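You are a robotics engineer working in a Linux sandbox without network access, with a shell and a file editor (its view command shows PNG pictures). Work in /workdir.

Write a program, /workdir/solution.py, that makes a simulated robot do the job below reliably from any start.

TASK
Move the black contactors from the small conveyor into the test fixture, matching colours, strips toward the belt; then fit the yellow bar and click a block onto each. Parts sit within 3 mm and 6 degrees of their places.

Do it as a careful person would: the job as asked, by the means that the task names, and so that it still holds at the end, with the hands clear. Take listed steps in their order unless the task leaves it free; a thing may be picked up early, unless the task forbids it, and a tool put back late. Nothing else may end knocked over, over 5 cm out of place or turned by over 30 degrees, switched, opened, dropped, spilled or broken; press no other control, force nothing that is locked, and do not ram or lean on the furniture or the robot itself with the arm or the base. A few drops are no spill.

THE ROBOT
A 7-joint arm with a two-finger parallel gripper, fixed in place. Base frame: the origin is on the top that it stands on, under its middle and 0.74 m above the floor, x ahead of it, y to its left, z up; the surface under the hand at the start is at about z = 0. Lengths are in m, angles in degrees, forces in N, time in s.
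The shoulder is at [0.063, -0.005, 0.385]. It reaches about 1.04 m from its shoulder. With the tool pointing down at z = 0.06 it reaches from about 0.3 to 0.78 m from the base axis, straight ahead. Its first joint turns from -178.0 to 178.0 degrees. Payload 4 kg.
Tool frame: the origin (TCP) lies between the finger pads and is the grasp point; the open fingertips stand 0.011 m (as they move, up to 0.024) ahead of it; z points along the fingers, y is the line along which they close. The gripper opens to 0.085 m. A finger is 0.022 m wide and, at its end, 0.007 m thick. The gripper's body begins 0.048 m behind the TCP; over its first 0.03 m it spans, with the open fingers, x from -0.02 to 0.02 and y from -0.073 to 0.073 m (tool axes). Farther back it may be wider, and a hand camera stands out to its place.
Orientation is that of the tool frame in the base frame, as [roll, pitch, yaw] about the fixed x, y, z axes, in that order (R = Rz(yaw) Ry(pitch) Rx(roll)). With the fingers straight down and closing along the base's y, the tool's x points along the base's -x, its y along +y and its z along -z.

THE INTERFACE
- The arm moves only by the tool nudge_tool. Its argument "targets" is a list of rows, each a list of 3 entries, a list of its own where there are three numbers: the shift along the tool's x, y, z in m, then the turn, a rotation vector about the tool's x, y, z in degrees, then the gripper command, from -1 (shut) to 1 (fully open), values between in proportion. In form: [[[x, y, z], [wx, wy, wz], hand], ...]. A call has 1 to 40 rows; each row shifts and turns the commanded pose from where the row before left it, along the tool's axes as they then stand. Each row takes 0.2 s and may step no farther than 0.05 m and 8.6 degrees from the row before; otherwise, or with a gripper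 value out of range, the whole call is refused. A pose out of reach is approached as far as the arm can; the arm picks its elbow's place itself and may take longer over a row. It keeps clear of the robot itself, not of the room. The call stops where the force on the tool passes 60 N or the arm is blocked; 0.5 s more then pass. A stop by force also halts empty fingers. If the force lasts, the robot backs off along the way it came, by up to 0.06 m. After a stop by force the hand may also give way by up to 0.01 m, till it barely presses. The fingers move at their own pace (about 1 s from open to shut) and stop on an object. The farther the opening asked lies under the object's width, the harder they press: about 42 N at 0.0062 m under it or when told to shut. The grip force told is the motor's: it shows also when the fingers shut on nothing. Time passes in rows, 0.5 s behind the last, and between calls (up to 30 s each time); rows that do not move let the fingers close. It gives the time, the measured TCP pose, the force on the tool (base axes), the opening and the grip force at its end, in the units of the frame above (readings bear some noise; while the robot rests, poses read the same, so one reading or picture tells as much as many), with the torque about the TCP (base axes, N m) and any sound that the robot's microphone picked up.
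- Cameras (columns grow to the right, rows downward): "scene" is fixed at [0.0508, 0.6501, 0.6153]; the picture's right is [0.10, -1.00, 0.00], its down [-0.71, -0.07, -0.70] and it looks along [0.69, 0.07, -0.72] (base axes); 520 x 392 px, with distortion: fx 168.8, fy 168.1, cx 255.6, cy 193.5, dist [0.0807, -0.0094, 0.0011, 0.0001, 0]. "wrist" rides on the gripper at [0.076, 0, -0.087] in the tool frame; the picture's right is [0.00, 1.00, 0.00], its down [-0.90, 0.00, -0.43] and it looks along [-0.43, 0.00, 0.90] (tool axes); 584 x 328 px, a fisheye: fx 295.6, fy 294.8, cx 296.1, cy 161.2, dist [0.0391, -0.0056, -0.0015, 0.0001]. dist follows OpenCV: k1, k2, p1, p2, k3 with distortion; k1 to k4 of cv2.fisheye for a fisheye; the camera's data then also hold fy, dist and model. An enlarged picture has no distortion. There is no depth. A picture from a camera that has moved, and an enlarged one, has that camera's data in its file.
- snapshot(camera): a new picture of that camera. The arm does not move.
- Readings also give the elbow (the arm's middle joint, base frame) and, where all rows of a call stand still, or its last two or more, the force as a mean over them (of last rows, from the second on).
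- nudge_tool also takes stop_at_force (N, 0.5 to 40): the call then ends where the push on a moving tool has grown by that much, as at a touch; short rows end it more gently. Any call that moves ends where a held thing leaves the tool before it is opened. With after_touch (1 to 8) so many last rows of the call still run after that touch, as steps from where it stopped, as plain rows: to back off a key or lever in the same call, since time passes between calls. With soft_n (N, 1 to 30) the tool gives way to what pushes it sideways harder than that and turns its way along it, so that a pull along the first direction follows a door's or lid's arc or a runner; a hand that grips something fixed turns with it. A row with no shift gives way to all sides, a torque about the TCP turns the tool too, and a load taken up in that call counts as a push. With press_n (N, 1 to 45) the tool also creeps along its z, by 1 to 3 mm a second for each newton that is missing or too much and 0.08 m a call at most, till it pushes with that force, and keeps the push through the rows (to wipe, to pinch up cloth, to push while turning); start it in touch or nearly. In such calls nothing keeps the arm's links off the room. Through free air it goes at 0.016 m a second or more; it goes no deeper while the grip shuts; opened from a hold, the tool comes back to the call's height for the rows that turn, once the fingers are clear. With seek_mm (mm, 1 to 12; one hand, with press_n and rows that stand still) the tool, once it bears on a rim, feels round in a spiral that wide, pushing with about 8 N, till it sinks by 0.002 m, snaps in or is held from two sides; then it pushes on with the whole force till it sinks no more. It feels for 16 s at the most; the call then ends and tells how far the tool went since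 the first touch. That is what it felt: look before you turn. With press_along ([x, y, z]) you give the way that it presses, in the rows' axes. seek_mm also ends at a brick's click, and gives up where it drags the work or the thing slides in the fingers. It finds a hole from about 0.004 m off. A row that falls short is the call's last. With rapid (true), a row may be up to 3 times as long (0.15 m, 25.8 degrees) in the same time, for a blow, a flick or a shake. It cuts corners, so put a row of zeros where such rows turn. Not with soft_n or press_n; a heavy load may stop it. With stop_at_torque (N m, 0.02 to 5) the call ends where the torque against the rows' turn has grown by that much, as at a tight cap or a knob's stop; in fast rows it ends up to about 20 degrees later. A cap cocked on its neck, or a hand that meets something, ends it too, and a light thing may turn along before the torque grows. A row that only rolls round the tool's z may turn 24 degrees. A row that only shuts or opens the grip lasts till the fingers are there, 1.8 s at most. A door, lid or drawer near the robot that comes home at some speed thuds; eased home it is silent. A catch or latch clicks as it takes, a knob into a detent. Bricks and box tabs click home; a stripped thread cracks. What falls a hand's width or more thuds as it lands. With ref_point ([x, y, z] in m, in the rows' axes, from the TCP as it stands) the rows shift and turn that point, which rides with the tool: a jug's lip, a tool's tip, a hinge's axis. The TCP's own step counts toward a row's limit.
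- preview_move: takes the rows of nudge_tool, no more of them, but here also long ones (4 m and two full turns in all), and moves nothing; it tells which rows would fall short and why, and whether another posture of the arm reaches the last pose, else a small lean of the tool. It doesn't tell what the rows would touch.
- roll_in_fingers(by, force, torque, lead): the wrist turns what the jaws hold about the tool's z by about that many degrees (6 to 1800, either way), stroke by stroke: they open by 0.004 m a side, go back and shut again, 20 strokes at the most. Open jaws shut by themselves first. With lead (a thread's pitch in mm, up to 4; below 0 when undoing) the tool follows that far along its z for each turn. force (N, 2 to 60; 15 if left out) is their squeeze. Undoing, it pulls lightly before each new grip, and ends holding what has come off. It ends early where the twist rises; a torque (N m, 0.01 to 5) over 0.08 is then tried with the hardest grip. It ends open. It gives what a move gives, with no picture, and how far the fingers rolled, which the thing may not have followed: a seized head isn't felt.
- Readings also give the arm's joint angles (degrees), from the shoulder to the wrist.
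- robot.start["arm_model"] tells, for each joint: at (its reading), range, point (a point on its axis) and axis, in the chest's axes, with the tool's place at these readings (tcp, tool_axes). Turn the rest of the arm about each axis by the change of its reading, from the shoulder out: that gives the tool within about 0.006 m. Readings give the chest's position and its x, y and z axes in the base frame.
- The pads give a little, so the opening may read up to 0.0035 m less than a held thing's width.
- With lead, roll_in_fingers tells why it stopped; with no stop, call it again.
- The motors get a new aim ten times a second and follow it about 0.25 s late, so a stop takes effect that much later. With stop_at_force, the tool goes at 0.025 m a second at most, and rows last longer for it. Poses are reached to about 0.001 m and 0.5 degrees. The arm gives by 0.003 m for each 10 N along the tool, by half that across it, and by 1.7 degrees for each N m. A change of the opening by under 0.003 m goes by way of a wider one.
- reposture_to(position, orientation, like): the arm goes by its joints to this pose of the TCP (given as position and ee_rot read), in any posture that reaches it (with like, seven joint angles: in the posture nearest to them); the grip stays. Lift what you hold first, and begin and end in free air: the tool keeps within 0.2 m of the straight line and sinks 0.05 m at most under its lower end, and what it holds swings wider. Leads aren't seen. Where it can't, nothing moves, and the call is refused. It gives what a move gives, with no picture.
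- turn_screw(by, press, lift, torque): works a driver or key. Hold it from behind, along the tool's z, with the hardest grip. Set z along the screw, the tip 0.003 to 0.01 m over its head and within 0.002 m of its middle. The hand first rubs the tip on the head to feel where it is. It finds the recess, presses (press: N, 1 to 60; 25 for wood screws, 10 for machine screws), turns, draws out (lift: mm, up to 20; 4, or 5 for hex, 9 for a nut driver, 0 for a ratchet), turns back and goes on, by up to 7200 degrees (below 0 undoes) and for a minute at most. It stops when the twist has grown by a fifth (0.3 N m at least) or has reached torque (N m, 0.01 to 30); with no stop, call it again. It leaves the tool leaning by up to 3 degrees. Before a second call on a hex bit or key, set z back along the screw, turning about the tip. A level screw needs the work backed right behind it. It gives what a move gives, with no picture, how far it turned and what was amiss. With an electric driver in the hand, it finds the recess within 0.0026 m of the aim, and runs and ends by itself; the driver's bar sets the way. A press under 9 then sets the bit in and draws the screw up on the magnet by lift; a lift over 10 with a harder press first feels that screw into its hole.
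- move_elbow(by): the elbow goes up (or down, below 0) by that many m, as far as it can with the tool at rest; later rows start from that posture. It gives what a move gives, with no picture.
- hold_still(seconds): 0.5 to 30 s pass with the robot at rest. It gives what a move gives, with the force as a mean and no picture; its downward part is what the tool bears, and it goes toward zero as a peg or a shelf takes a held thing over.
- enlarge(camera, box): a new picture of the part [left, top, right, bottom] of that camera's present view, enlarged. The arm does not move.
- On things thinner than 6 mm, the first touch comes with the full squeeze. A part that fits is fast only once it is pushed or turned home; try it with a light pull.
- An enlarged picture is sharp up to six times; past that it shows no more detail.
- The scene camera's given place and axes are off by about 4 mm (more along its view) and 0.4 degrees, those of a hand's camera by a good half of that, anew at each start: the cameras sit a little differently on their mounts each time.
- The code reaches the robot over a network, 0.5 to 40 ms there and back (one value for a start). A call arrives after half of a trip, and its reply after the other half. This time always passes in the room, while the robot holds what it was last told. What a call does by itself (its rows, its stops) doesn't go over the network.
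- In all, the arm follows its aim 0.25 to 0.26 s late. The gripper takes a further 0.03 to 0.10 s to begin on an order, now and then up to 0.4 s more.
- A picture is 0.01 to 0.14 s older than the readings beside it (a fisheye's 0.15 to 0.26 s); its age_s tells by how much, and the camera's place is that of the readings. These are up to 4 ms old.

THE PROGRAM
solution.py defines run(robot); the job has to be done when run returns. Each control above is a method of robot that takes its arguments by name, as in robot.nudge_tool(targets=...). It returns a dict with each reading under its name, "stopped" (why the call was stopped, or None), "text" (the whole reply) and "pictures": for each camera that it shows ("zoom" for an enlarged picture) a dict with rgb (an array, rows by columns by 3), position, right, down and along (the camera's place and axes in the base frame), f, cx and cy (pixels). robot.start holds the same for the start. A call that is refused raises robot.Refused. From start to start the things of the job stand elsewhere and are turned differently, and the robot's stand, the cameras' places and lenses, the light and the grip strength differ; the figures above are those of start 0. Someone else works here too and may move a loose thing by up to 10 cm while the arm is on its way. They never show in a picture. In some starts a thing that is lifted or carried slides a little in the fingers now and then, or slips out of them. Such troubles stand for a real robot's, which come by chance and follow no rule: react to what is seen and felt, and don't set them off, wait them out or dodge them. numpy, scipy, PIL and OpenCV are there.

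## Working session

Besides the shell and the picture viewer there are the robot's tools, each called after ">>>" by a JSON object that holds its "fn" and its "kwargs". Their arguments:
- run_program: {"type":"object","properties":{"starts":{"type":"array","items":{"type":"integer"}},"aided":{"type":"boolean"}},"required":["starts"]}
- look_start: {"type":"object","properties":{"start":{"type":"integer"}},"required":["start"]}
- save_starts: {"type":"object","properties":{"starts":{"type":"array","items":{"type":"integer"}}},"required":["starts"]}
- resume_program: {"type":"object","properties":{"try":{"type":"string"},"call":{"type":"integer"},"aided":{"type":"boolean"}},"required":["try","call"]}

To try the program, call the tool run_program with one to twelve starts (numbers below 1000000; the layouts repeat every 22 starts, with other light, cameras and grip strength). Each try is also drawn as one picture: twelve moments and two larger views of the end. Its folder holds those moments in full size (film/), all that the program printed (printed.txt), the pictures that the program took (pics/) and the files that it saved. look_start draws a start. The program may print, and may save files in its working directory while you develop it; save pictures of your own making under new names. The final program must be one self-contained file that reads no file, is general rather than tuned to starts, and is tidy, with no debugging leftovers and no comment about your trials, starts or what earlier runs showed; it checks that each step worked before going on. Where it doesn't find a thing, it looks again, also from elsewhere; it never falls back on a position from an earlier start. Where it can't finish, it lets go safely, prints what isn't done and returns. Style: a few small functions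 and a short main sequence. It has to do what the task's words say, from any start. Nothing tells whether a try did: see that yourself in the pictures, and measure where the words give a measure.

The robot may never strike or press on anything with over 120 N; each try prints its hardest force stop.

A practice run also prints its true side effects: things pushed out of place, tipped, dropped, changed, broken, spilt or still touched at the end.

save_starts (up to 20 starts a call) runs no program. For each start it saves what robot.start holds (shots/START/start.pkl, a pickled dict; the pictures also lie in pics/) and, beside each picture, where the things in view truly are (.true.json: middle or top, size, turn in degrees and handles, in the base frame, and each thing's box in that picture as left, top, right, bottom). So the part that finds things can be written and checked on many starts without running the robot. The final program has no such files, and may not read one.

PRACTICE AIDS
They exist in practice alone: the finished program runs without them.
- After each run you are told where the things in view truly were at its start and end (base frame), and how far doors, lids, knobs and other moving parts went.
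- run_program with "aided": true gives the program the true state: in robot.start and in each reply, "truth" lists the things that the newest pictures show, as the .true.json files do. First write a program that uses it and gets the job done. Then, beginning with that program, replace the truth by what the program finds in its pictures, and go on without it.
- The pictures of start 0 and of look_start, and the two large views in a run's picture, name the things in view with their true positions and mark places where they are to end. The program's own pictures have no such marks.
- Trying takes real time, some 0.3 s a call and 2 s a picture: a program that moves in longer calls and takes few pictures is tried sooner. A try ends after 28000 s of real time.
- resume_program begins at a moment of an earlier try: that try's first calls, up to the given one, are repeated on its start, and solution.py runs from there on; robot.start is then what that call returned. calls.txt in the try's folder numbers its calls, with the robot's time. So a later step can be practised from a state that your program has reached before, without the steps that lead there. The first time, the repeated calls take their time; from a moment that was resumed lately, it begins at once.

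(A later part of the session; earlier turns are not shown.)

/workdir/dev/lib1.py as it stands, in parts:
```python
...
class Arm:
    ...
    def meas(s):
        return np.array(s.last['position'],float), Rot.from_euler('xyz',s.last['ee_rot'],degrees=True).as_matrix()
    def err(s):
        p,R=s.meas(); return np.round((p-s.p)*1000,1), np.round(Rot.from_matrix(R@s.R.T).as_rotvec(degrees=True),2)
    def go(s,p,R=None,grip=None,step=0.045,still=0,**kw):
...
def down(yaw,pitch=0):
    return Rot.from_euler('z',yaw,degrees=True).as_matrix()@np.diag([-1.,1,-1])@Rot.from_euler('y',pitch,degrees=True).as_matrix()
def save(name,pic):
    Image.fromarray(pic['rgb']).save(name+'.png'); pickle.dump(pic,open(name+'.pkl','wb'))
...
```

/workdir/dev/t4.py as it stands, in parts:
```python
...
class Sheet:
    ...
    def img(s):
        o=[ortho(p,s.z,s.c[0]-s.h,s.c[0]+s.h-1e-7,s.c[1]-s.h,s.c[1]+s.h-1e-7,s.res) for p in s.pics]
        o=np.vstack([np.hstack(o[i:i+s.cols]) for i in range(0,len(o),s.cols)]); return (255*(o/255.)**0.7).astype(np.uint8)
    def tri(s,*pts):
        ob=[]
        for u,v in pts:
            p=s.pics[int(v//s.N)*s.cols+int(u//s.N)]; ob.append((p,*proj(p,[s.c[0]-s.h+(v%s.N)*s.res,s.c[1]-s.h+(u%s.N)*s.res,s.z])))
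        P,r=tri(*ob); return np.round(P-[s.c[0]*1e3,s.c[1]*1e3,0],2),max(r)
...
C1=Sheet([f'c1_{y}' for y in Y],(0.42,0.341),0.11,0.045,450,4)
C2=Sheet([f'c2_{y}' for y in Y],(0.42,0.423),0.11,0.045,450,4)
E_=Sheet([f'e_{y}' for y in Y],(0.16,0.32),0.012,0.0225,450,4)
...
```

View /workdir/dev/a.png

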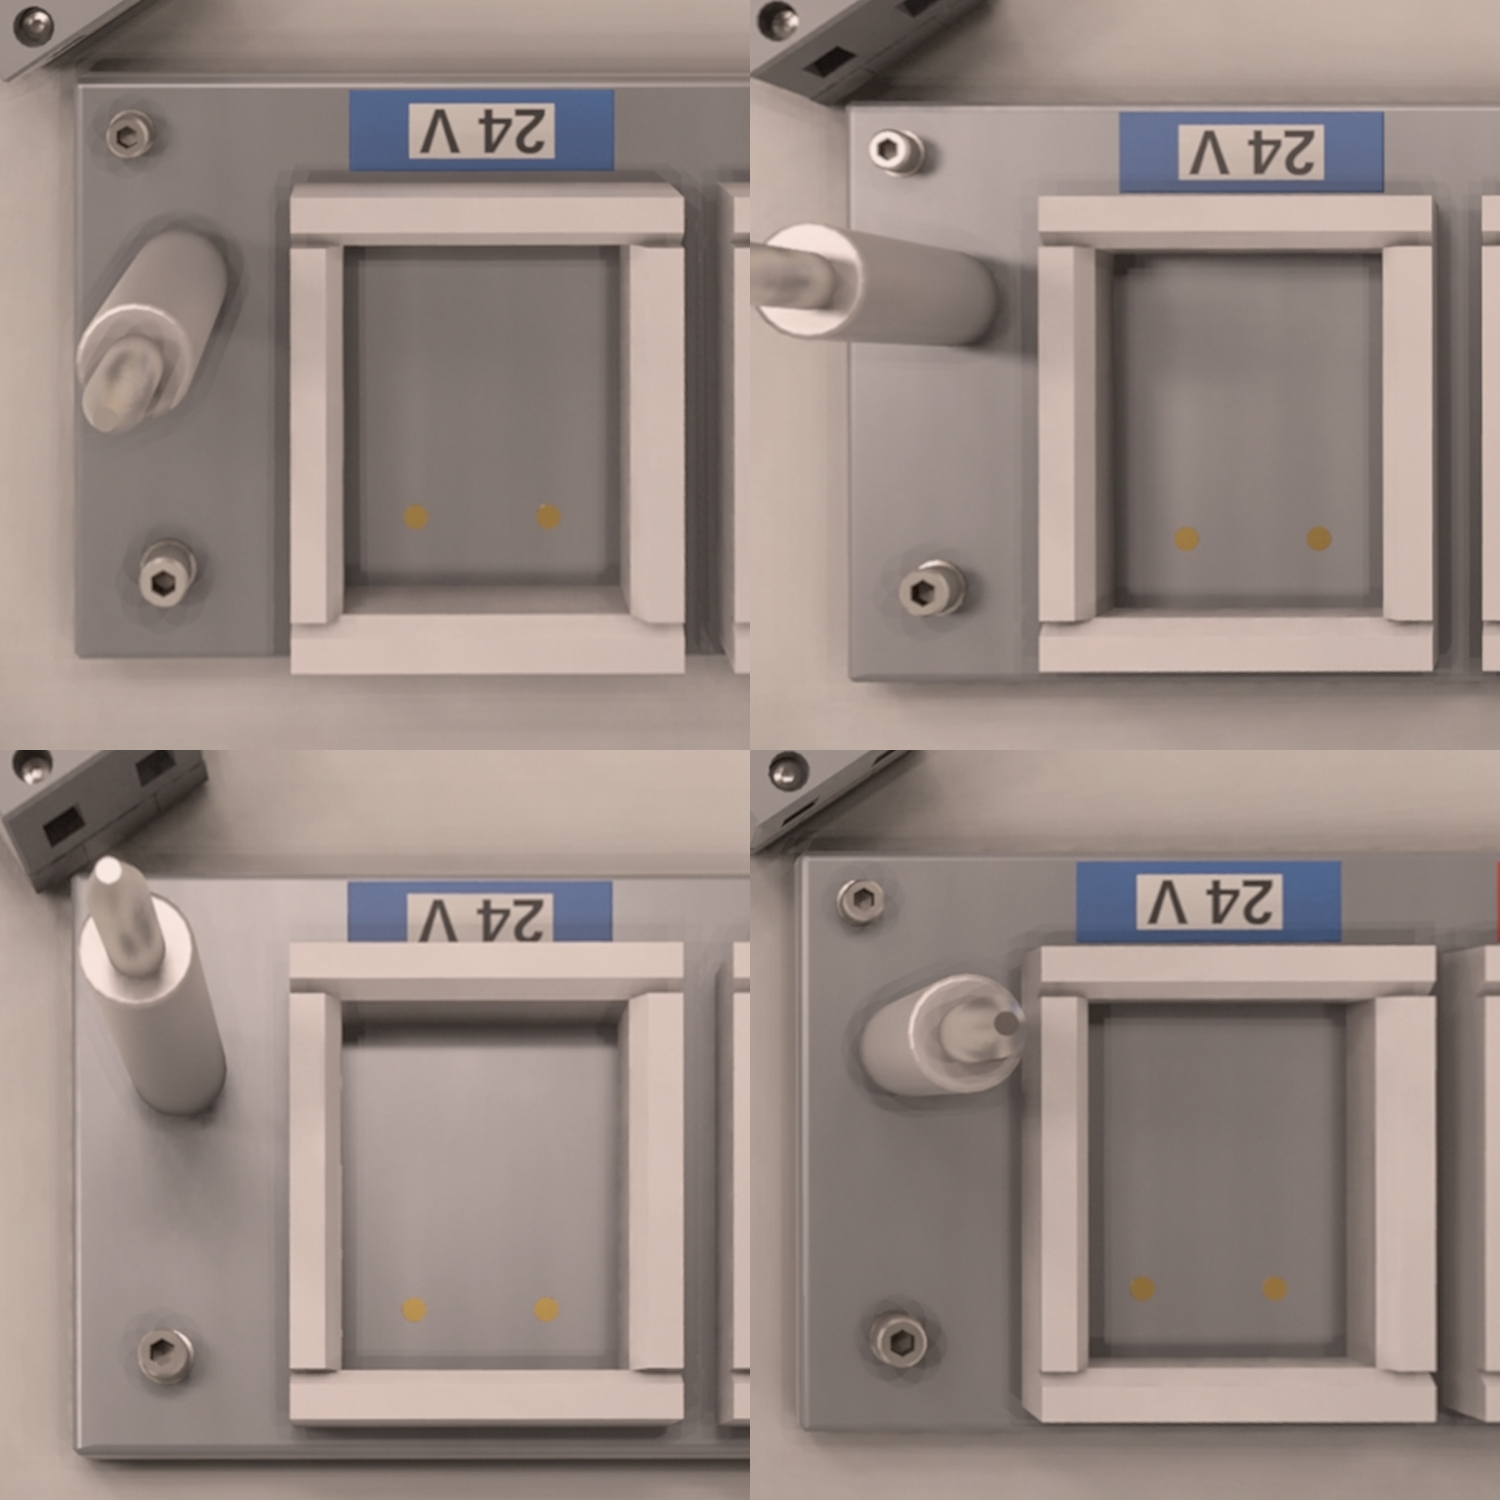

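View /workdir/dev/b.png

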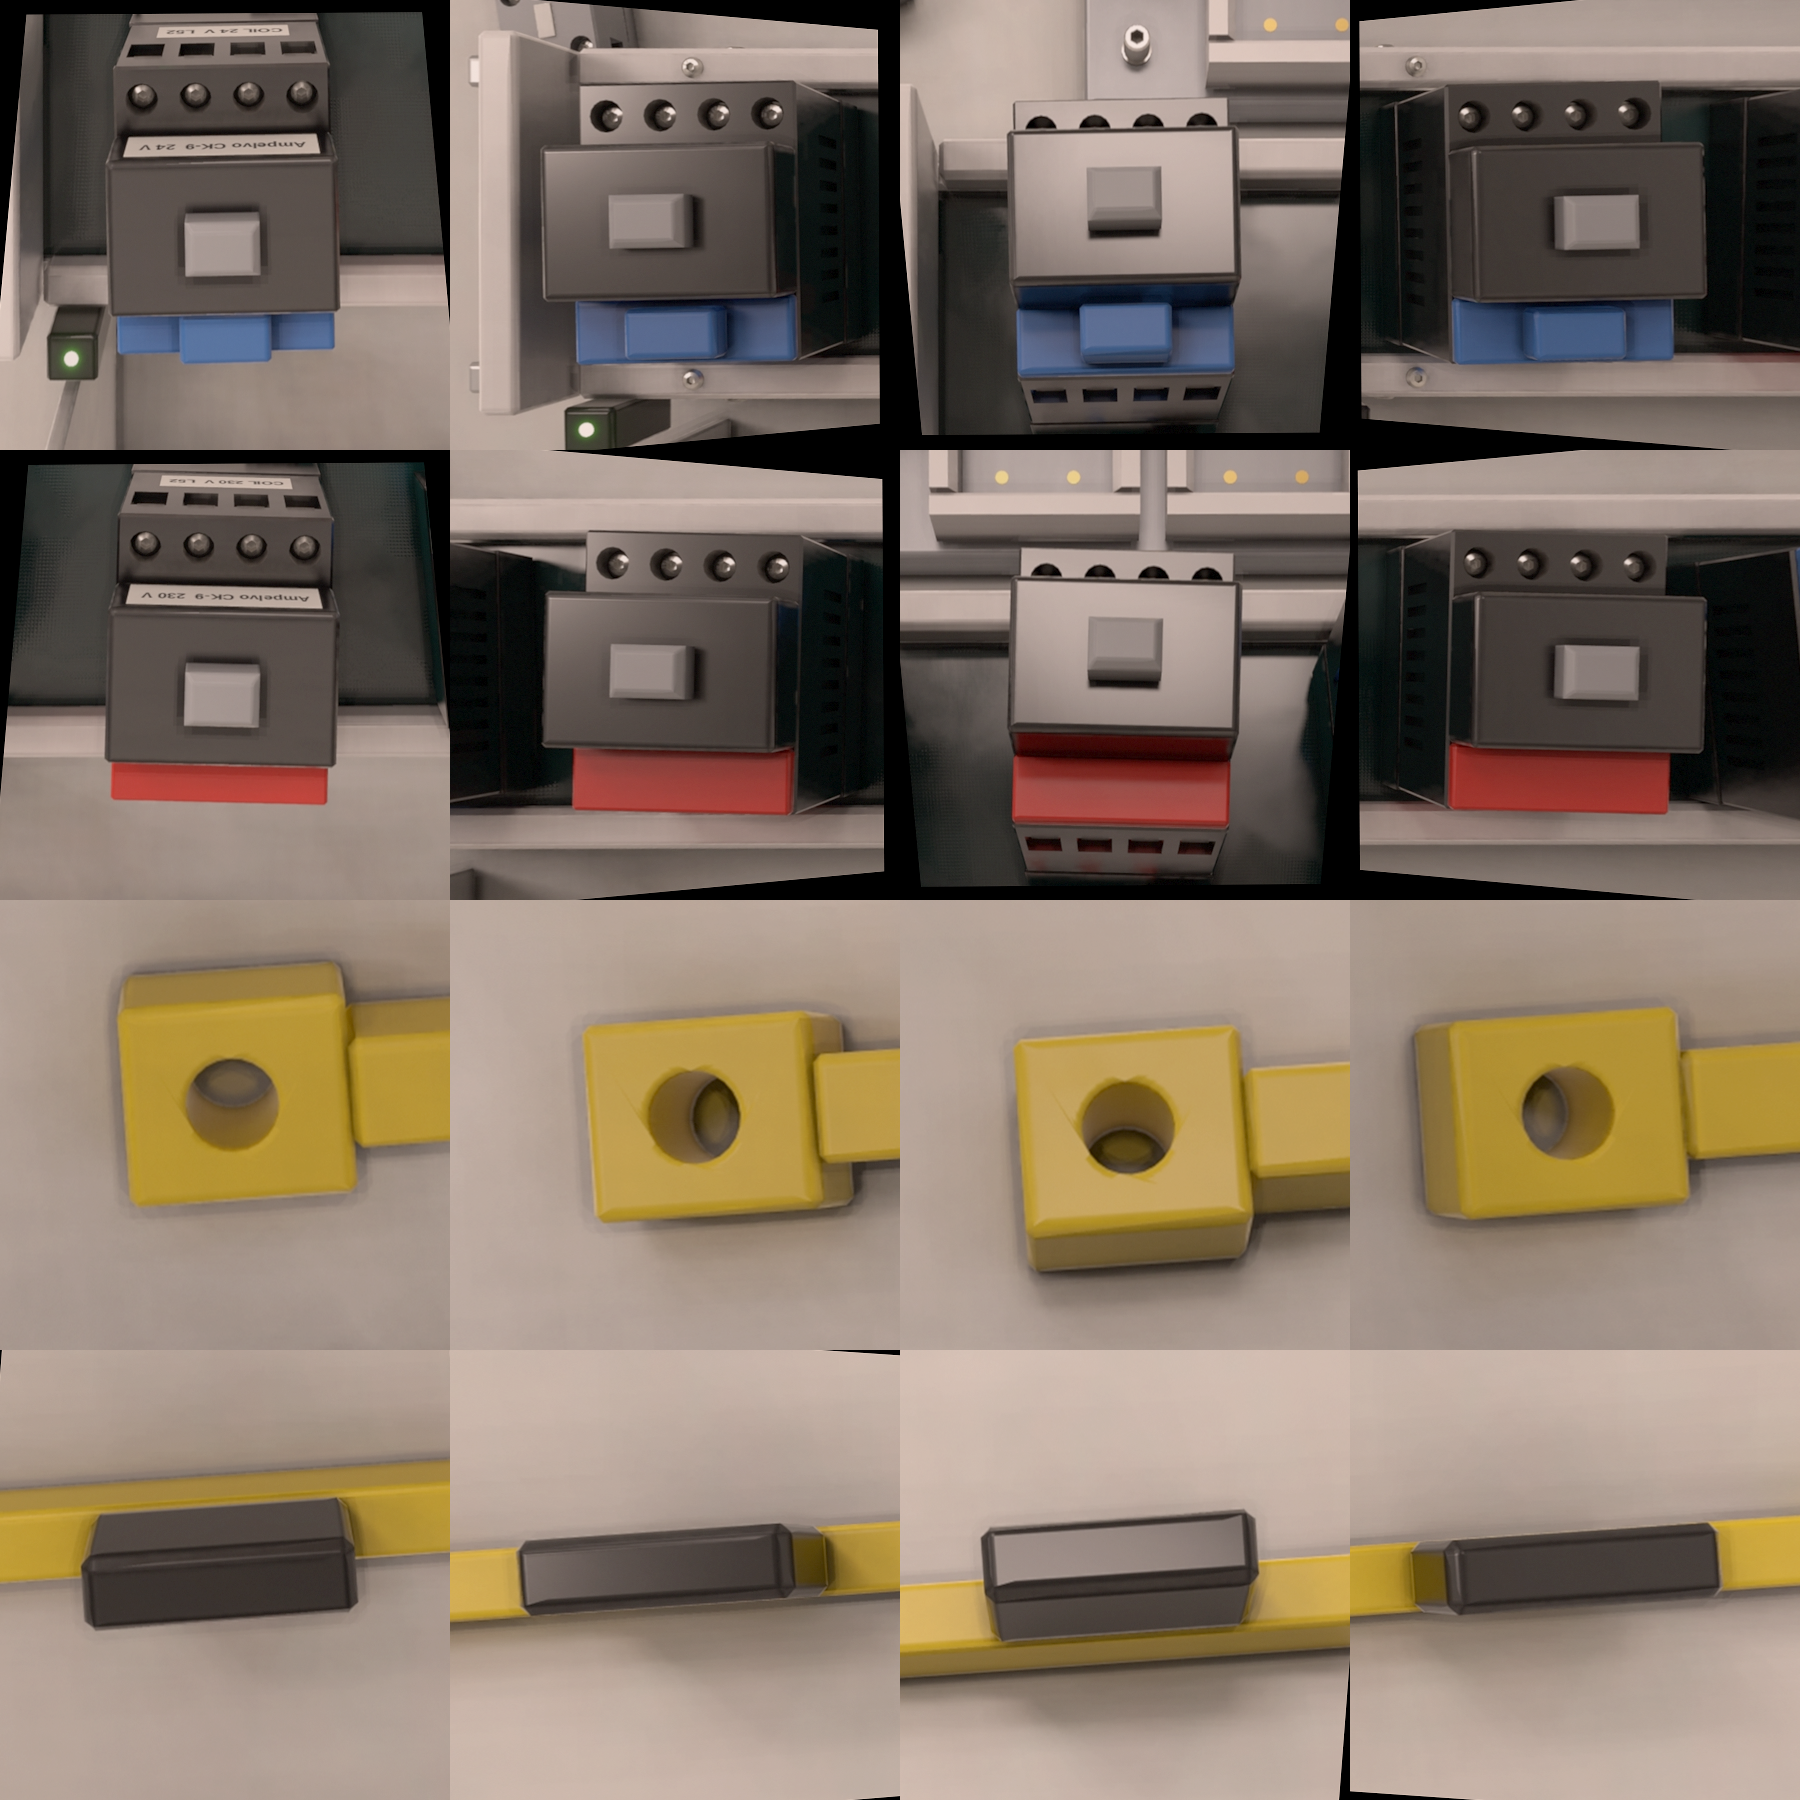

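```bash
cd /workdir; cat > dev/t5.py <<'E'
from t4 import *
def p(n,S,*pts,dv=0): print(n,*S.tri(*[(u,v-dv) for u,v in pts]))
p('lab a',F,(349,90),(1120,112),(348,882),(1077,862)); p('lab b',F,(614,90),(1384,112),(612,882),(1341,862)); p('lab c',F,(349,171),(1120,192),(1077,941))
p('white',F,(409,103),(1179,125),(407,894),(1137,874)); p('white',F,(555,158),(1324,180),(1283,930))
p('rim',F,(290,197),(1039,196),(290,942),(1042,947)); p('rim',F,(684,674),(1433,671),(683,1418),(1436,1422))
p('chamfer top',F,(327,248),(1074,247),(326,993),(1077,996))
p('plate',F,(77,85),(850,105),(76,878),(803,856)); p('plate',F,(77,656),(850,678),(76,1445),(803,1427))
p('tip',F,(108,872),(1006,1023),(105,417)); p('shoulder',F,(136,362),(807,281),(136,946),(968,1033))
for n,S,dv in(('c1',C1,0),):
    p('head',S,(108,163),(541,149),(1007,130),(1473,146)); p('head',S,(339,310),(778,296),(1241,283),(1706,297))
    p('button',S,(186,276),(609,248),(1088,220),(1565,249)); p('button',S,(260,222),(685,195),(1161,167),(1639,195))
    p('strip',S,(118,353),(578,363),(1018,374),(1453,362)); p('strip',S,(334,349),(795,360),(1234,371),(1673,359))
    p('bump',S,(181,362),(626,358),(1081,355),(1537,359));p('bump',S,(271,360),(716,357),(1171,353),(1627,358))
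    p('front',S,(114,66),(581,86),(1014,101),(1446,85));p('front',S,(329,63),(793,82),(1226,98),(1660,82))
    p('stop',S,(480,410),(0,358)); p('stop',S,(482,31),(903,86)); p('rail screw',S,(693,68),(1415,67));p('rail screw',S,(693,380),(1416,378)); p('led',S,(71,358),(586,429))
p('red',C2,(112,799),(574,809),(1013,822),(1450,809),dv=450);p('red',C2,(327,804),(793,814),(1229,826),(1668,813),dv=450)
p('hole',E_,(232,1104),(694,1117),(1128,1127),(1568,1112),dv=900)
p('endc',E_,(132,1205),(598,1221),(1028,1235),(1465,1218),dv=900); p('endc',E_,(342,994),(808,1012),(1238,1026),(1675,1008),dv=900)
p('beam',E_,(352,1041),(816,1055),(1248,1069),(1688,1052),dv=900);p('beam',E_,(358,1146),(823,1163),(1255,1176),(1692,1158),dv=900)
p('handle',H,(93,1627),(528,1614),(992,1590),(1460,1612),dv=1350);p('handle',H,(345,1540),(780,1524),(1247,1511),(1710,1523),dv=1350)
p('beam',H,(353,1558),(828,1593),(1246,1625),dv=1350)
B=Sheet([f'b_{y}' for y in Y],(0.218073,0.248598),0.024,0.025,450,4)
o=B.img(); o=np.hstack([cv2.warpAffine(o[:,i*450:i*450+450],cv2.getRotationMatrix2D((225,225),-6.9,1),(450,450)) for i in range(4)])
G=Sheet([f'f5_{y}' for y in Y],(0.28,0.70),0.05,0.045,450,4)
Image.fromarray(np.vstack([o,G.img()])).save('dev/a.png')
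E
python3 dev/t5.py
```

```text
lab a [-44.15  -4.37   9.13] 0.5
lab b [-44.15  39.94   9.14] 0.6
lab c [-30.7   -4.36   9.11] 0.5
white [-42.01   5.6    9.39] 0.7
white [-32.7   30.05   9.31] 0.5
rim [-28.6  -13.52  20.97] 1.0
rim [47.17 49.19 21.08] 1.1
chamfer top [-20.55  -7.82  20.97] 0.7
plate [-45.2  -50.12   8.47] 1.2
plate [ 50.62 -50.02   8.98] 2.2
tip [-12.92 -32.82  74.49] 0.6
shoulder [-12.94 -32.66  53.98] 1.4
head [-15.05 -22.81 116.13] 2.8
head [ 13.91  22.49 115.23] 1.7
button [  4.42  -7.24 120.34] 1.0
button [ -5.7    6.77 120.08] 0.8
strip [ 28.27 -22.12 105.36] 2.9
strip [ 27.58  22.36 105.6 ] 0.8
bump [ 26.45  -8.68 111.75] 1.5
bump [ 26.17   9.15 111.75] 1.7
front [-29.18 -23.04 102.88] 1.7
front [-29.83  21.23 103.09] 2.5
stop [ 39.7  -50.64  91.69] 7.2
stop [-41.52 -49.72  91.82] 9.9
rail screw [-38.88 -16.68  67.  ] 0.8
rail screw [ 37.87 -16.54  67.3 ] 0.3
led [ 47.64 -36.67  77.81] 0.1
red [ 27.61 -23.08 105.28] 1.4
red [ 28.54  21.4  105.27] 3.6
hole [-1.02  0.59  9.44] 2.7
endc [ 9.64 -9.55  8.69] 2.5
endc [-11.71  11.82   8.58] 2.4
beam [-7.19 12.82  9.06] 2.7
beam [ 3.63 13.46  8.79] 2.6
handle [  5.23 -19.29  24.94] 4.9
handle [-7.45 17.64 24.25] 1.7
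beam [ 2.79 19.59  9.98] 4.1
```

View /workdir/dev/a.png

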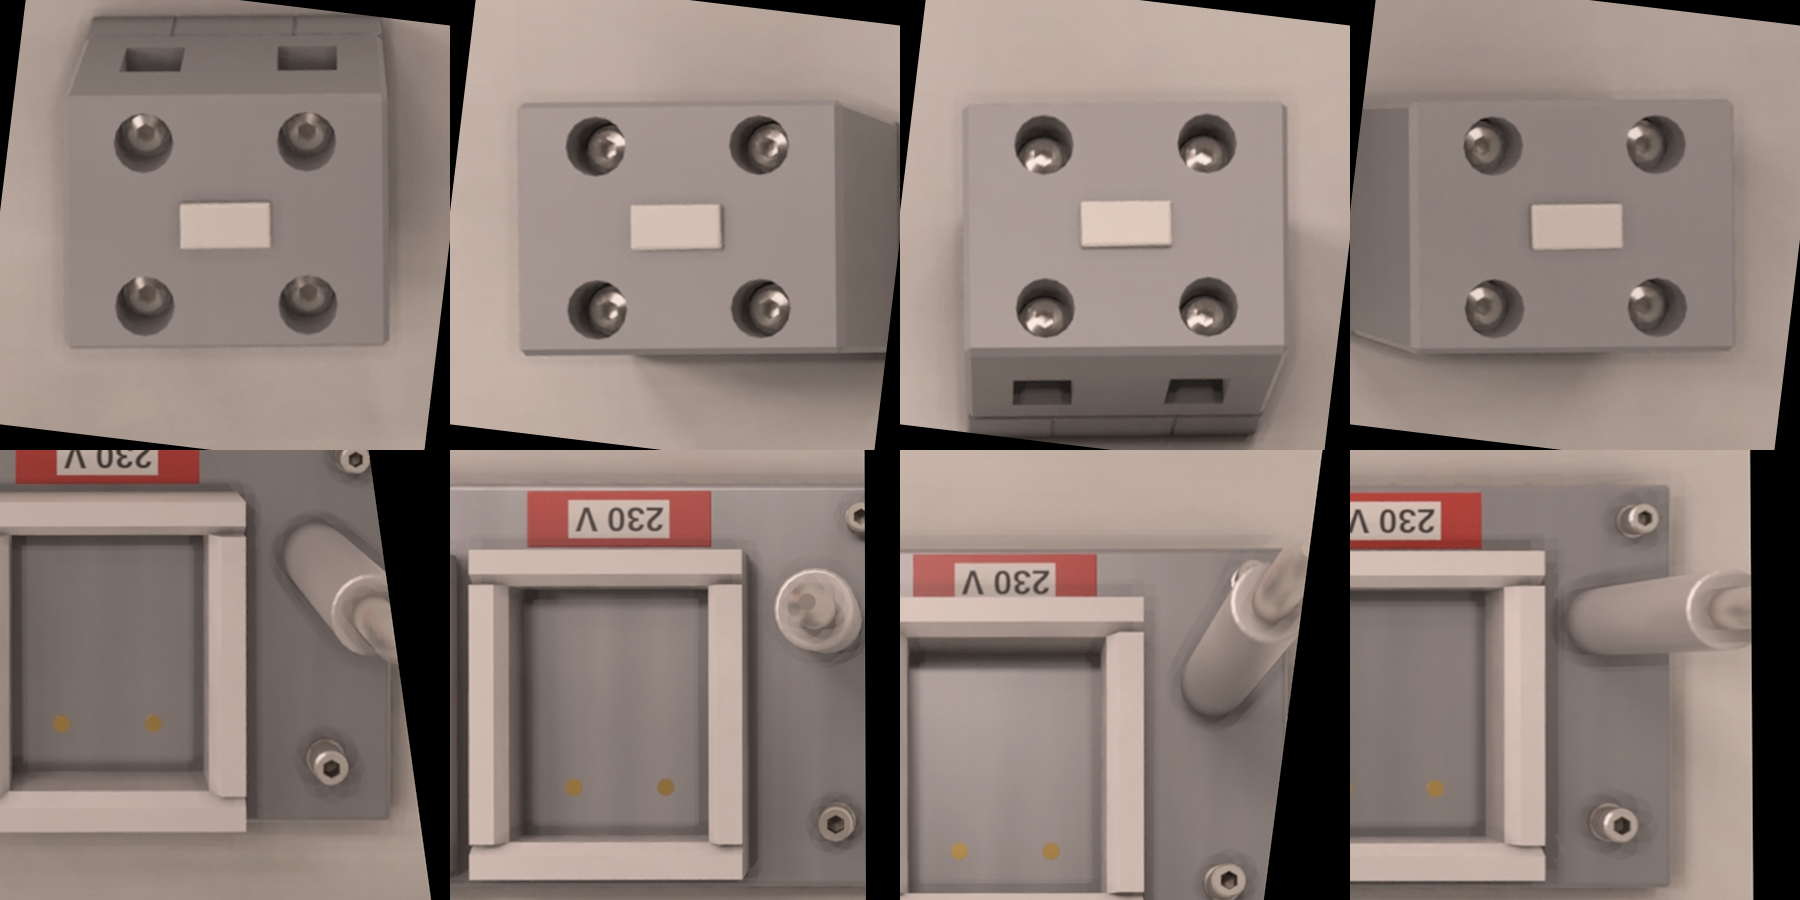

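```bash
cd /workdir
cat dev/lib1.py > solution.py; cat >> solution.py <<'E'
def short(r): return {k:v for k,v in r.items() if k not in('text','truth','pictures','joint angles','elbow','chest position','chest axes') and not k.startswith('joints')}
def g(w): return float(np.clip(w/0.085*2-1,-1,1))
def fine(a,p,R,tag=''):
    p=np.array(p,float); a.go(p,R,still=1); es=[]
    for i in range(4):
        m,Rm=a.meas(); e=m-p; er=Rot.from_matrix(Rm@R.T); es.append((np.round(e*1e3,1).tolist(),np.round(er.as_rotvec(degrees=True),2).tolist()))
        if np.linalg.norm(e)<0.0004: break
        a.go(a.p-e,er.inv().as_matrix()@a.R,still=1)
    print('fine',tag,es)
def truth(a,name):
    t=a.r.snapshot(camera='scene')['truth']; return [x for x in t if name in x['name']]
def rel(a,d,**kw): return a.go(a.p+d,a.R,**kw)
def run(robot):
    a=Arm(robot); FX,FY=0.2898,0.538
    a.go([0.38,0.34,0.22],down(-90))
    free={'low':[0,3],'min':[1,2,4]}
    for i in range(5):
        cs=[c for c in truth(a,'contactor') if c['centre'][2]>0.08]; c=min(cs,key=lambda c:c['centre'][1]); print([(x['centre'],x['yaw']) for x in cs])
        h=c['yaw'] if c['yaw']<0 else c['yaw']-360
        a.go([0.38,0.34,0.2],down(-180 if h<-180 else -90),grip=g(0.078))
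        x,y,_=c['centre']; a.go([x,y,0.17],down(h)); fine(a,[x,y,0.14],down(h),'above'); rel(a,[0,0,-0.04],step=0.02); print(a.meas()[0])
        r=rel(a,[0,0,0],grip=-1); print('grip',short(r))
        r=rel(a,[0,0,0.08],step=0.03); print('lift',short(r))
        if i<2:
            for k in range(3):
                print(a.last['time'],[x['centre'] for x in truth(a,'contactor')]); a.last=robot.hold_still(seconds=0.5)
            save(f'hand{i}',robot.snapshot(camera='wrist')['pictures']['wrist'])
        k=free[c['name'][:3]].pop(0); P=np.array([FX,FY+(k-2)*0.07,0.05])
        a.go([0.33,0.36,0.18],down(-180 if h<-180 else -90)); a.go(P+[0,0,0.11],down(-90)); rel(a,[0,0,-0.07]); fine(a,P+[0,0,0.018],down(-90),'pocket')
        r=rel(a,[0,0,-0.024],step=0.004,stop_at_force=8); print('in',short(r)); print(r['text'][:200])
        r=robot.nudge_tool(targets=[[[0,0,0],[0,0,0],g(0.07)]]); print('open',short(r)); a.last=r; a.p,a.R=a.meas(); a.grip=g(0.07)
        r=rel(a,[0,0,0.11]); print('up',a.err())
    b=truth(a,'bar')[0]; x,y,_=b['centre']; R=down(b['yaw'])
    a.go([x,y,0.15],R,grip=g(0.035)); fine(a,[x,y,0.07],R,'bar'); rel(a,[0,0,-0.03],step=0.015)
    r=rel(a,[0,0,0],grip=-1); print('grip',short(r)); r=rel(a,[0,0,0.09],step=0.03); a.last=robot.hold_still(seconds=1); print(short(a.last)); save('handbar',robot.snapshot(camera='wrist')['pictures']['wrist']); print(truth(a,'bar'))
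    P=np.array([FX-0.0222,FY,0.095]); a.go(P+[0,0,0.035],down(-90)); fine(a,P+[0,0,0.025],down(-90),'pins'); print(truth(a,'bar'))
    r=rel(a,[0,0,-0.03],step=0.004,stop_at_force=8); print('in',short(r))
    r=robot.nudge_tool(targets=[[[0,0,0],[0,0,0],g(0.02)]]); a.last=r; a.p,a.R=a.meas(); a.grip=g(0.02); rel(a,[0,0,0.06]); print(truth(a,'bar'))
    bs=[b for b in truth(a,'auxil') if b['centre'][2]<0.02]
    for k,b in enumerate([bs[1],bs[3],bs[4]]):
        x,y,_=b['centre']; R=down(b['yaw']+90-180)
        a.go([x,y,0.15],R,grip=g(0.052)); a.go([x,y,0.08]); fine(a,[x,y,0.06],R,'block'); rel(a,[0,0,-0.028],step=0.015)
        r=rel(a,[0,0,0],grip=-1); print('grip',short(r)); r=rel(a,[0,0,0.12],step=0.03); a.last=robot.hold_still(seconds=1); save(f'handblock{k}',robot.snapshot(camera='wrist')['pictures']['wrist'])
        P=np.array([FX,FY+(k-2)*0.07,0.1]); a.go(P+[0,0,0.05],down(-180)); fine(a,P+[0,0,0.012],down(-180),'head')
        r=rel(a,[0,0,-0.02],step=0.004,stop_at_force=3); print('touch',short(r))
        for n in (6,12,20,30):
            r=robot.nudge_tool(targets=[[[0,0,0],[0,0,0],-1]]*5,press_n=n); print('press',n,short(r))
        save(f'click{k}',robot.snapshot(camera='wrist')['pictures']['wrist'])
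        r=robot.nudge_tool(targets=[[[0,0,0],[0,0,0],g(0.046)]]); print('open',short(r)); a.last=r; a.p,a.R=a.meas(); a.grip=g(0.046); rel(a,[0,0,0.06]); print('up',a.err())
    a.go([0.3,0.5,0.2],down(-90),still=3); save('end',robot.snapshot(camera='wrist')['pictures']['wrist'])
E
```

```text
(no output)
```

>>> {"fn": "run_program", "kwargs": {"starts": [0], "aided": true}}

```text
start 0: the program ran to its end; ended at 253 s after 221 calls; force stops 2, the hardest at 65 N; side effects: none; picture: runs/007_start0/film.png
truly, at the start (base frame, m): low volt contactor middle [0.42, 0.341, 0.091], turned -89.0 degrees; mini contactor middle [0.42, 0.423, 0.091], turned -91.0 degrees; low volt contactor middle [0.421, 0.496, 0.091], turned 96.0 degrees; mini contactor middle [0.424, 0.567, 0.091], turned -89.0 degrees; mini contactor middle [0.419, 0.705, 0.091], turned 87.0 degrees; clamping bar middle [0.147, 0.511, 0.013], turned -86.0 degrees; auxiliary block middle [0.213, 0.33, 0.012], turned -56.0 degrees; auxiliary block middle [0.219, 0.249, 0.012], turned -83.0 degrees; auxiliary block middle [0.36, 0.262, 0.012], turned 9.0 degrees; auxiliary block middle [0.303, 0.181, 0.012], turned -93.0 degrees; auxiliary block middle [0.286, 0.255, 0.012], turned -67.0 degrees; leaflet middle [0.587, 0.531, 0.243], turned -92.0 degrees
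truly, at the end (base frame, m): low volt contactor middle [0.29, 0.399, 0.041], turned -90.0 degrees; mini contactor middle [0.29, 0.468, 0.041], turned -90.0 degrees; low volt contactor middle [0.289, 0.608, 0.041], turned -90.0 degrees; mini contactor middle [0.29, 0.539, 0.041], turned -90.0 degrees; mini contactor middle [0.419, 0.705, 0.091], turned 87.0 degrees; clamping bar middle [0.123, 0.508, 0.01], turned -86.0 degrees; auxiliary block middle [0.213, 0.33, 0.012], turned -56.0 degrees; auxiliary block middle [0.29, 0.399, 0.079], turned -90.0 degrees; auxiliary block middle [0.36, 0.262, 0.012], turned 9.0 degrees; auxiliary block middle [0.29, 0.468, 0.079], turned -90.0 degrees; auxiliary block middle [0.29, 0.539, 0.079], turned -90.0 degrees; leaflet middle [0.603, 0.608, 0.243], turned -90.0 degrees
9, -0.2, 22.7], 'wrist_force': [-0.9, 0.3, -0.2], 'mean force': [0.03, -0.11, 0.22], 'ft_torque': [0.0, 0.02, 0.0], 'finger_gap': 0.0359, 'gripper_force': 40.1, 'stops so far': '4, the hardest at 65 N'}
fine head [([-0.2, 0.1, -12.4], [-0.1, -0.2, 0.1]), ([-0.6, -0.2, -3.2], [-0.3, -0.1, 0.2]), ([1.0, -0.4, 0.5], [0.2, 0.4, 0.2]), ([-0.1, -0.4, 0.0], [0.2, -0.1, -0.3])]
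touch {'stopped': "stopped in row 6: the force on the tool changed by as much as was asked; the commanded pose now lies on the row's line, as far along as the tool got", 'time': 240.2, 'position': [0.2892, 0.5382, 0.0997], 'ee_rot': [179.7, -0.1, 0.2], 'wrist_force': [0.9, -0.7, -0.9], 'ft_torque': [-0.03, -0.02, 0.0], 'finger_gap': 0.0359, 'gripper_force': 40.2, 'stops so far': '4, the hardest at 65 N', 'stopped in row 6': "the force on the tool changed by as much as was asked; the commanded pose now lies on the row's line, as far along as the tool got"}
press 6 {'stopped': None, 'time': 241.7, 'position': [0.2895, 0.5383, 0.0995], 'ee_rot': [179.6, -0.2, 0.2], 'wrist_force': [-1.0, -1.2, 4.6], 'mean force': [-0.26, -0.95, 3.08], 'ft_torque': [-0.19, -0.01, -0.04], 'finger_gap': 0.0359, 'gripper_force': 40.3, 'stops so far': '4, the hardest at 65 N'}
press 12 {'stopped': None, 'time': 243.2, 'position': [0.2896, 0.5385, 0.0995], 'ee_rot': [179.6, -0.2, 0.2], 'wrist_force': [-1.2, -1.6, 9.2], 'mean force': [-1.69, -2.11, 8.85], 'ft_torque': [-0.27, -0.02, -0.09], 'finger_gap': 0.0359, 'gripper_force': 39.9, 'stops so far': '4, the hardest at 65 N'}
press 20 {'stopped': None, 'time': 244.8, 'position': [0.2897, 0.5387, 0.0995], 'ee_rot': [179.6, -0.1, 0.1], 'wrist_force': [-3.4, -5.4, 18.0], 'mean force': [-3.21, -4.53, 17.1], 'ft_torque': [-0.49, -0.01, -0.02], 'finger_gap': 0.0359, 'gripper_force': 41.0, 'stops so far': '4, the hardest at 65 N'}
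press 30 {'stopped': None, 'time': 246.3, 'position': [0.2899, 0.5388, 0.0993], 'ee_rot': [179.7, -0.1, 0.1], 'wrist_force': [-5.5, -9.1, 28.1], 'mean force': [-5.03, -7.83, 26.75], 'ft_torque': [-0.57, 0.01, -0.05], 'finger_gap': 0.0359, 'gripper_force': 41.0, 'stops so far': '4, the hardest at 65 N'}
open {'stopped': None, 'time': 248.3, 'position': [0.2898, 0.5387, 0.0996], 'ee_rot': [179.6, -0.1, 0.1], 'wrist_force': [0.4, 0.8, -0.3], 'mean force': [0.26, 0.03, -0.18], 'ft_torque': [-0.01, 0.02, 0.01], 'finger_gap': 0.0457, 'gripper_force': 0.0, 'stops so far': '4, the hardest at 65 N'}
up (array([ -0.9,  -0.3, -18.2]), array([0.5, 0. , 0. ]))
```

```bash
cd /workdir; sed -e "s/'stopped in row [0-9]*': .*//; s/the force on the tool changed by as much as was asked; the commanded pose now lies on the row's line, as far along as the tool got/F/g; s/'wrist_force'/F/; s/'ft_torque'/T/; s/'stopped': None, //; s/'finger_gap'/gap/; s/'gripper_force'/gf/; s/'position'/p/; s/'ee_rot'/r/; s/'//g" runs/007_start0/printed.txt | cut -c1-290 | head -78
```

```text
[([0.42, 0.341, 0.091], -89.0), ([0.42, 0.423, 0.091], -91.0), ([0.421, 0.496, 0.091], 96.0), ([0.424, 0.567, 0.091], -89.0), ([0.419, 0.705, 0.091], 87.0)]
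fine above [([-0.1, -1.8, 1.2], [0.1, 0.1, -0.2]), ([-0.5, 0.0, 0.1], [-0.0, 0.1, 0.3]), ([0.5, 0.9, 0.0], [0.11, -0.4, -0.2]), ([-0.1, -0.1, 0.0], [0.1, 0.1, 0.3])]
[0.4196 0.341  0.0985]
grip {time: 11.7, p: [0.4195, 0.3416, 0.0996], r: [-179.8, 0.2, 91.2], F: [-0.3, 0.3, 0.9], mean force: [-0.29, 0.14, 0.24], T: [-0.05, 0.01, -0.01], gap: 0.0576, gf: 41.0}
lift {time: 12.8, p: [0.4175, 0.3421, 0.1794], r: [-179.7, 0.2, 91.2], F: [0.0, -0.1, -1.9], T: [-0.01, -0.01, -0.02], gap: 0.0576, gf: 40.8}
12.8 [[0.418, 0.342, 0.171], [0.42, 0.423, 0.091], [0.421, 0.496, 0.091], [0.424, 0.567, 0.091], [0.419, 0.705, 0.091]]
13.8 [[0.418, 0.342, 0.171], [0.42, 0.423, 0.091], [0.421, 0.496, 0.091], [0.424, 0.567, 0.091], [0.419, 0.705, 0.091]]
14.8 [[0.418, 0.342, 0.171], [0.42, 0.423, 0.091], [0.421, 0.496, 0.091], [0.424, 0.567, 0.091], [0.419, 0.705, 0.091]]
fine pocket [([-0.2, 0.4, 0.4], [-0.0, -0.1, -0.1]), ([-0.3, 0.4, 0.7], [-0.0, -0.1, -0.1]), ([1.1, -0.6, -0.6], [-0.1, 0.2, 0.2]), ([0.0, -0.7, -0.1], [-0.1, 0.2, 0.2])]
in {stopped: "stopped in row 6: F", time: 25.4, p: [0.2896, 0.3982, 0.0496], r: [-179.9, -0.1, 89.8], F: [-0.1, 2.1, -1.8], T: [0.04, 0.01, 0.01], gap: 0.0576, gf: 40.6, 
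time: 25.4
position: [0.2896, 0.3982, 0.0496]
ee_rot: [-179.9, -0.1, 89.8]
wrist_force: [-0.1, 2.1, -1.8]
ft_torque: [0.04, 0.01, 0.01]
finger_gap: 0.0576
gripper_force: 40.6
joint angles: [62.9, 51.6
open {time: 26.4, p: [0.2895, 0.3983, 0.0497], r: [179.6, -0.2, 89.8], F: [0.6, -1.0, -1.2], mean force: [-0.07, 0.08, -0.65], T: [0.01, 0.01, 0.0], gap: 0.0706, gf: 0.0}
up (array([-1. , -0.4, -1. ]), array([0., 0., 0.]))
[([0.42, 0.423, 0.091], -91.0), ([0.421, 0.496, 0.091], 96.0), ([0.424, 0.567, 0.091], -89.0), ([0.419, 0.705, 0.091], 87.0)]
fine above [([-1.8, 0.2, 0.3], [-0.1, 0.2, -0.0]), ([1.2, -0.1, -0.7], [-0.1, 0.2, -0.0]), ([-0.4, 0.5, 0.6], [-0.01, -0.3, -0.0]), ([1.0, -0.2, -0.9], [0.3, -0.0, 0.1])]
[0.4194 0.422  0.0999]
grip {time: 37.5, p: [0.4194, 0.4221, 0.1], r: [180.0, 0.3, 89.1], F: [-0.2, 0.0, 0.0], mean force: [-0.4, 0.02, 0.18], T: [0.0, -0.01, -0.01], gap: 0.0575, gf: 41.1}
lift {time: 38.6, p: [0.421, 0.424, 0.1813], r: [180.0, 0.3, 89.1], F: [-0.7, 0.3, -1.7], T: [0.01, 0.06, -0.03], gap: 0.0575, gf: 41.4}
38.6 [[0.289, 0.398, 0.041], [0.421, 0.425, 0.172], [0.421, 0.496, 0.091], [0.424, 0.567, 0.091], [0.419, 0.705, 0.091]]
39.6 [[0.289, 0.398, 0.041], [0.421, 0.425, 0.171], [0.421, 0.496, 0.091], [0.424, 0.567, 0.091], [0.419, 0.705, 0.091]]
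40.7 [[0.289, 0.398, 0.041], [0.421, 0.425, 0.171], [0.421, 0.496, 0.091], [0.424, 0.567, 0.091], [0.419, 0.705, 0.091]]
fine pocket [([-0.8, -0.6, 0.1], [0.0, 0.2, -0.1]), ([0.2, -0.6, 0.4], [0.0, 0.2, -0.1]), ([-0.2, 1.2, -0.2], [0.0, -0.3, 0.4]), ([-0.3, 0.1, 0.1], [0.0, 0.2, -0.1])]
in {stopped: "stopped in row 6: F", time: 50.7, p: [0.2902, 0.4673, 0.0504], r: [-179.8, 0.0, 89.9], F: [0.1, -0.3, -2.2], T: [0.0, 0.03, -0.01], gap: 0.0575, gf: 40.5, 
time: 50.7
position: [0.2902, 0.4673, 0.0504]
ee_rot: [-179.8, 0.0, 89.9]
wrist_force: [0.1, -0.3, -2.2]
ft_torque: [0.0, 0.03, -0.01]
finger_gap: 0.0575
gripper_force: 40.5
joint angles: [67.0, 55.7,
open {time: 51.8, p: [0.2902, 0.4673, 0.0504], r: [-179.8, 0.0, 89.9], F: [0.5, 0.4, 0.0], mean force: [0.31, -0.35, -0.44], T: [0.0, 0.0, 0.0], gap: 0.071, gf: 0.1}
up (array([ 1. ,  0.6, -1.1]), array([-0. , -0.1, -0. ]))
[([0.421, 0.496, 0.091], 96.0), ([0.424, 0.567, 0.091], -89.0), ([0.419, 0.705, 0.091], 87.0)]
fine above [([-0.1, 1.3, -0.6], [-0.01, 0.1, -0.1]), ([-0.1, 0.3, 0.2], [0.09, 0.11, -0.1])]
[0.42   0.4945 0.0997]
grip {time: 63.4, p: [0.4206, 0.4945, 0.1003], r: [-179.7, 0.1, -84.2], F: [-0.2, 0.4, -0.6], mean force: [0.14, -0.21, 0.12], T: [-0.03, -0.03, -0.02], gap: 0.0575, gf: 40.6}
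lift {time: 64.5, p: [0.4196, 0.4945, 0.181], r: [-179.7, 0.0, -84.2], F: [-0.2, 0.0, -2.3], T: [-0.03, 0.04, 0.01], gap: 0.0575, gf: 40.7}
fine pocket [([-0.1, -0.4, -0.8], [0.0, 0.1, -0.1]), ([1.1, 0.8, 1.1], [0.0, 0.0, -0.1]), ([0.1, -0.4, -0.9], [0.0, 0.0, -0.1]), ([0.0, 0.6, -0.8], [-0.0, 0.1, 0.4])]
in {stopped: "stopped in row 6: F", time: 77.7, p: [0.2893, 0.6093, 0.0506], r: [179.9, 0.0, 90.0], F: [-0.3, 1.0, 0.2], T: [-0.01, 0.05, 0.05], gap: 0.0575, gf: 41.0, 
time: 77.7
position: [0.2893, 0.6093, 0.0506]
ee_rot: [179.9, 0.0, 90.0]
wrist_force: [-0.3, 1.0, 0.2]
ft_torque: [-0.01, 0.05, 0.05]
finger_gap: 0.0575
gripper_force: 41.0
joint angles: [72.7, 68.6, 
open {time: 78.6, p: [0.2884, 0.6081, 0.0505], r: [179.9, 0.0, 90.0], F: [-0.1, 0.1, -0.3], mean force: [0.11, -0.03, 0.27], T: [0.03, 0.01, -0.01], gap: 0.0702, gf: 0.0}
up (array([ 1.8, -0.2,  0.1]), array([0., 0., 0.]))
[([0.424, 0.567, 0.091], -89.0), ([0.419, 0.705, 0.091], 87.0)]
fine above [([-0.4, 0.7, 0.8], [-0.1, -0.1, -0.1]), ([-0.4, -0.4, 0.1], [-0.1, -0.1, -0.1]), ([0.8, -0.3, -0.2], [-0.1, -0.1, -0.1]), ([0.5, 0.6, 0.0], [0.4, -0.09, 0.3])]
[0.4235 0.5659 0.0997]
grip {time: 91.2, p: [0.4236, 0.5659, 0.1006], r: [-179.6, 0.2, 90.9], F: [0.3, -0.2, -0.2], mean force: [-0.02, -0.02, 0.12], T: [-0.02, -0.01, 0.01], gap: 0.0574, gf: 41.1}
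lift {time: 92.5, p: [0.4245, 0.5667, 0.1804], r: [-179.6, 0.2, 90.8], F: [0.1, -0.7, -0.5], T: [0.01, -0.02, -0.01], gap: 0.0574, gf: 40.6}
fine pocket [([-0.7, 0.5, -0.1], [0.1, -0.2, -0.1]), ([0.2, -0.7, 0.4], [0.1, -0.2, -0.1]), ([1.1, 0.1, -1.0], [0.0, 0.3, -0.1]), ([-0.2, 0.1, 0.7], [-0.2, -0.0, 0.2])]
in {stopped: "stopped in row 5: F", time: 102.8, p: [0.2903, 0.5378, 0.0592], r: [-179.9, 0.2, 90.2], F: [0.6, -0.1, 0.6], T: [-0.01, 0.08, 0.04], gap: 0.0574, gf: 41.1, 
time: 102.8
position: [0.2903, 0.5378, 0.0592]
ee_rot: [-179.9, 0.2, 90.2]
wrist_force: [0.6, -0.1, 0.6]
ft_torque: [-0.01, 0.08, 0.04]
finger_gap: 0.0574
gripper_force: 41.1
joint angles: [70.6, 60.4
open {time: 103.7, p: [0.2904, 0.5379, 0.0593], r: [-179.9, 0.2, 89.7], F: [0.7, 0.0, 0.0], mean force: [-0.08, -0.39, 0.03], T: [0.0, -0.01, 0.04], gap: 0.0705, gf: 0.1}
up (array([-0.9, -0.5, -1.3]), array([ 0.1, -0. , -0. ]))
[([0.419, 0.705, 0.091], 87.0)]
fine above [([-8.6, -60.7, 4.5], [0.63, -0.35, 15.8]), ([-11.2, -55.8, 3.5], [0.64, -0.46, 14.3]), ([-12.5, -53.9, 3.3], [0.84, -0.55, 13.2]), ([-15.2, -51.2, 2.7], [1.04, -0.65, 12.19])]
[0.3968 0.6624 0.1025]
grip {time: 120.7, p: [0.3978, 0.6625, 0.1027], r: [-179.0, 1.3, -83.0], F: [-0.3, -0.1, 0.7], mean force: [0.07, -0.01, 0.12], T: [-0.03, -0.03, 0.02], gap: 0.0, gf: 32.2}
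```

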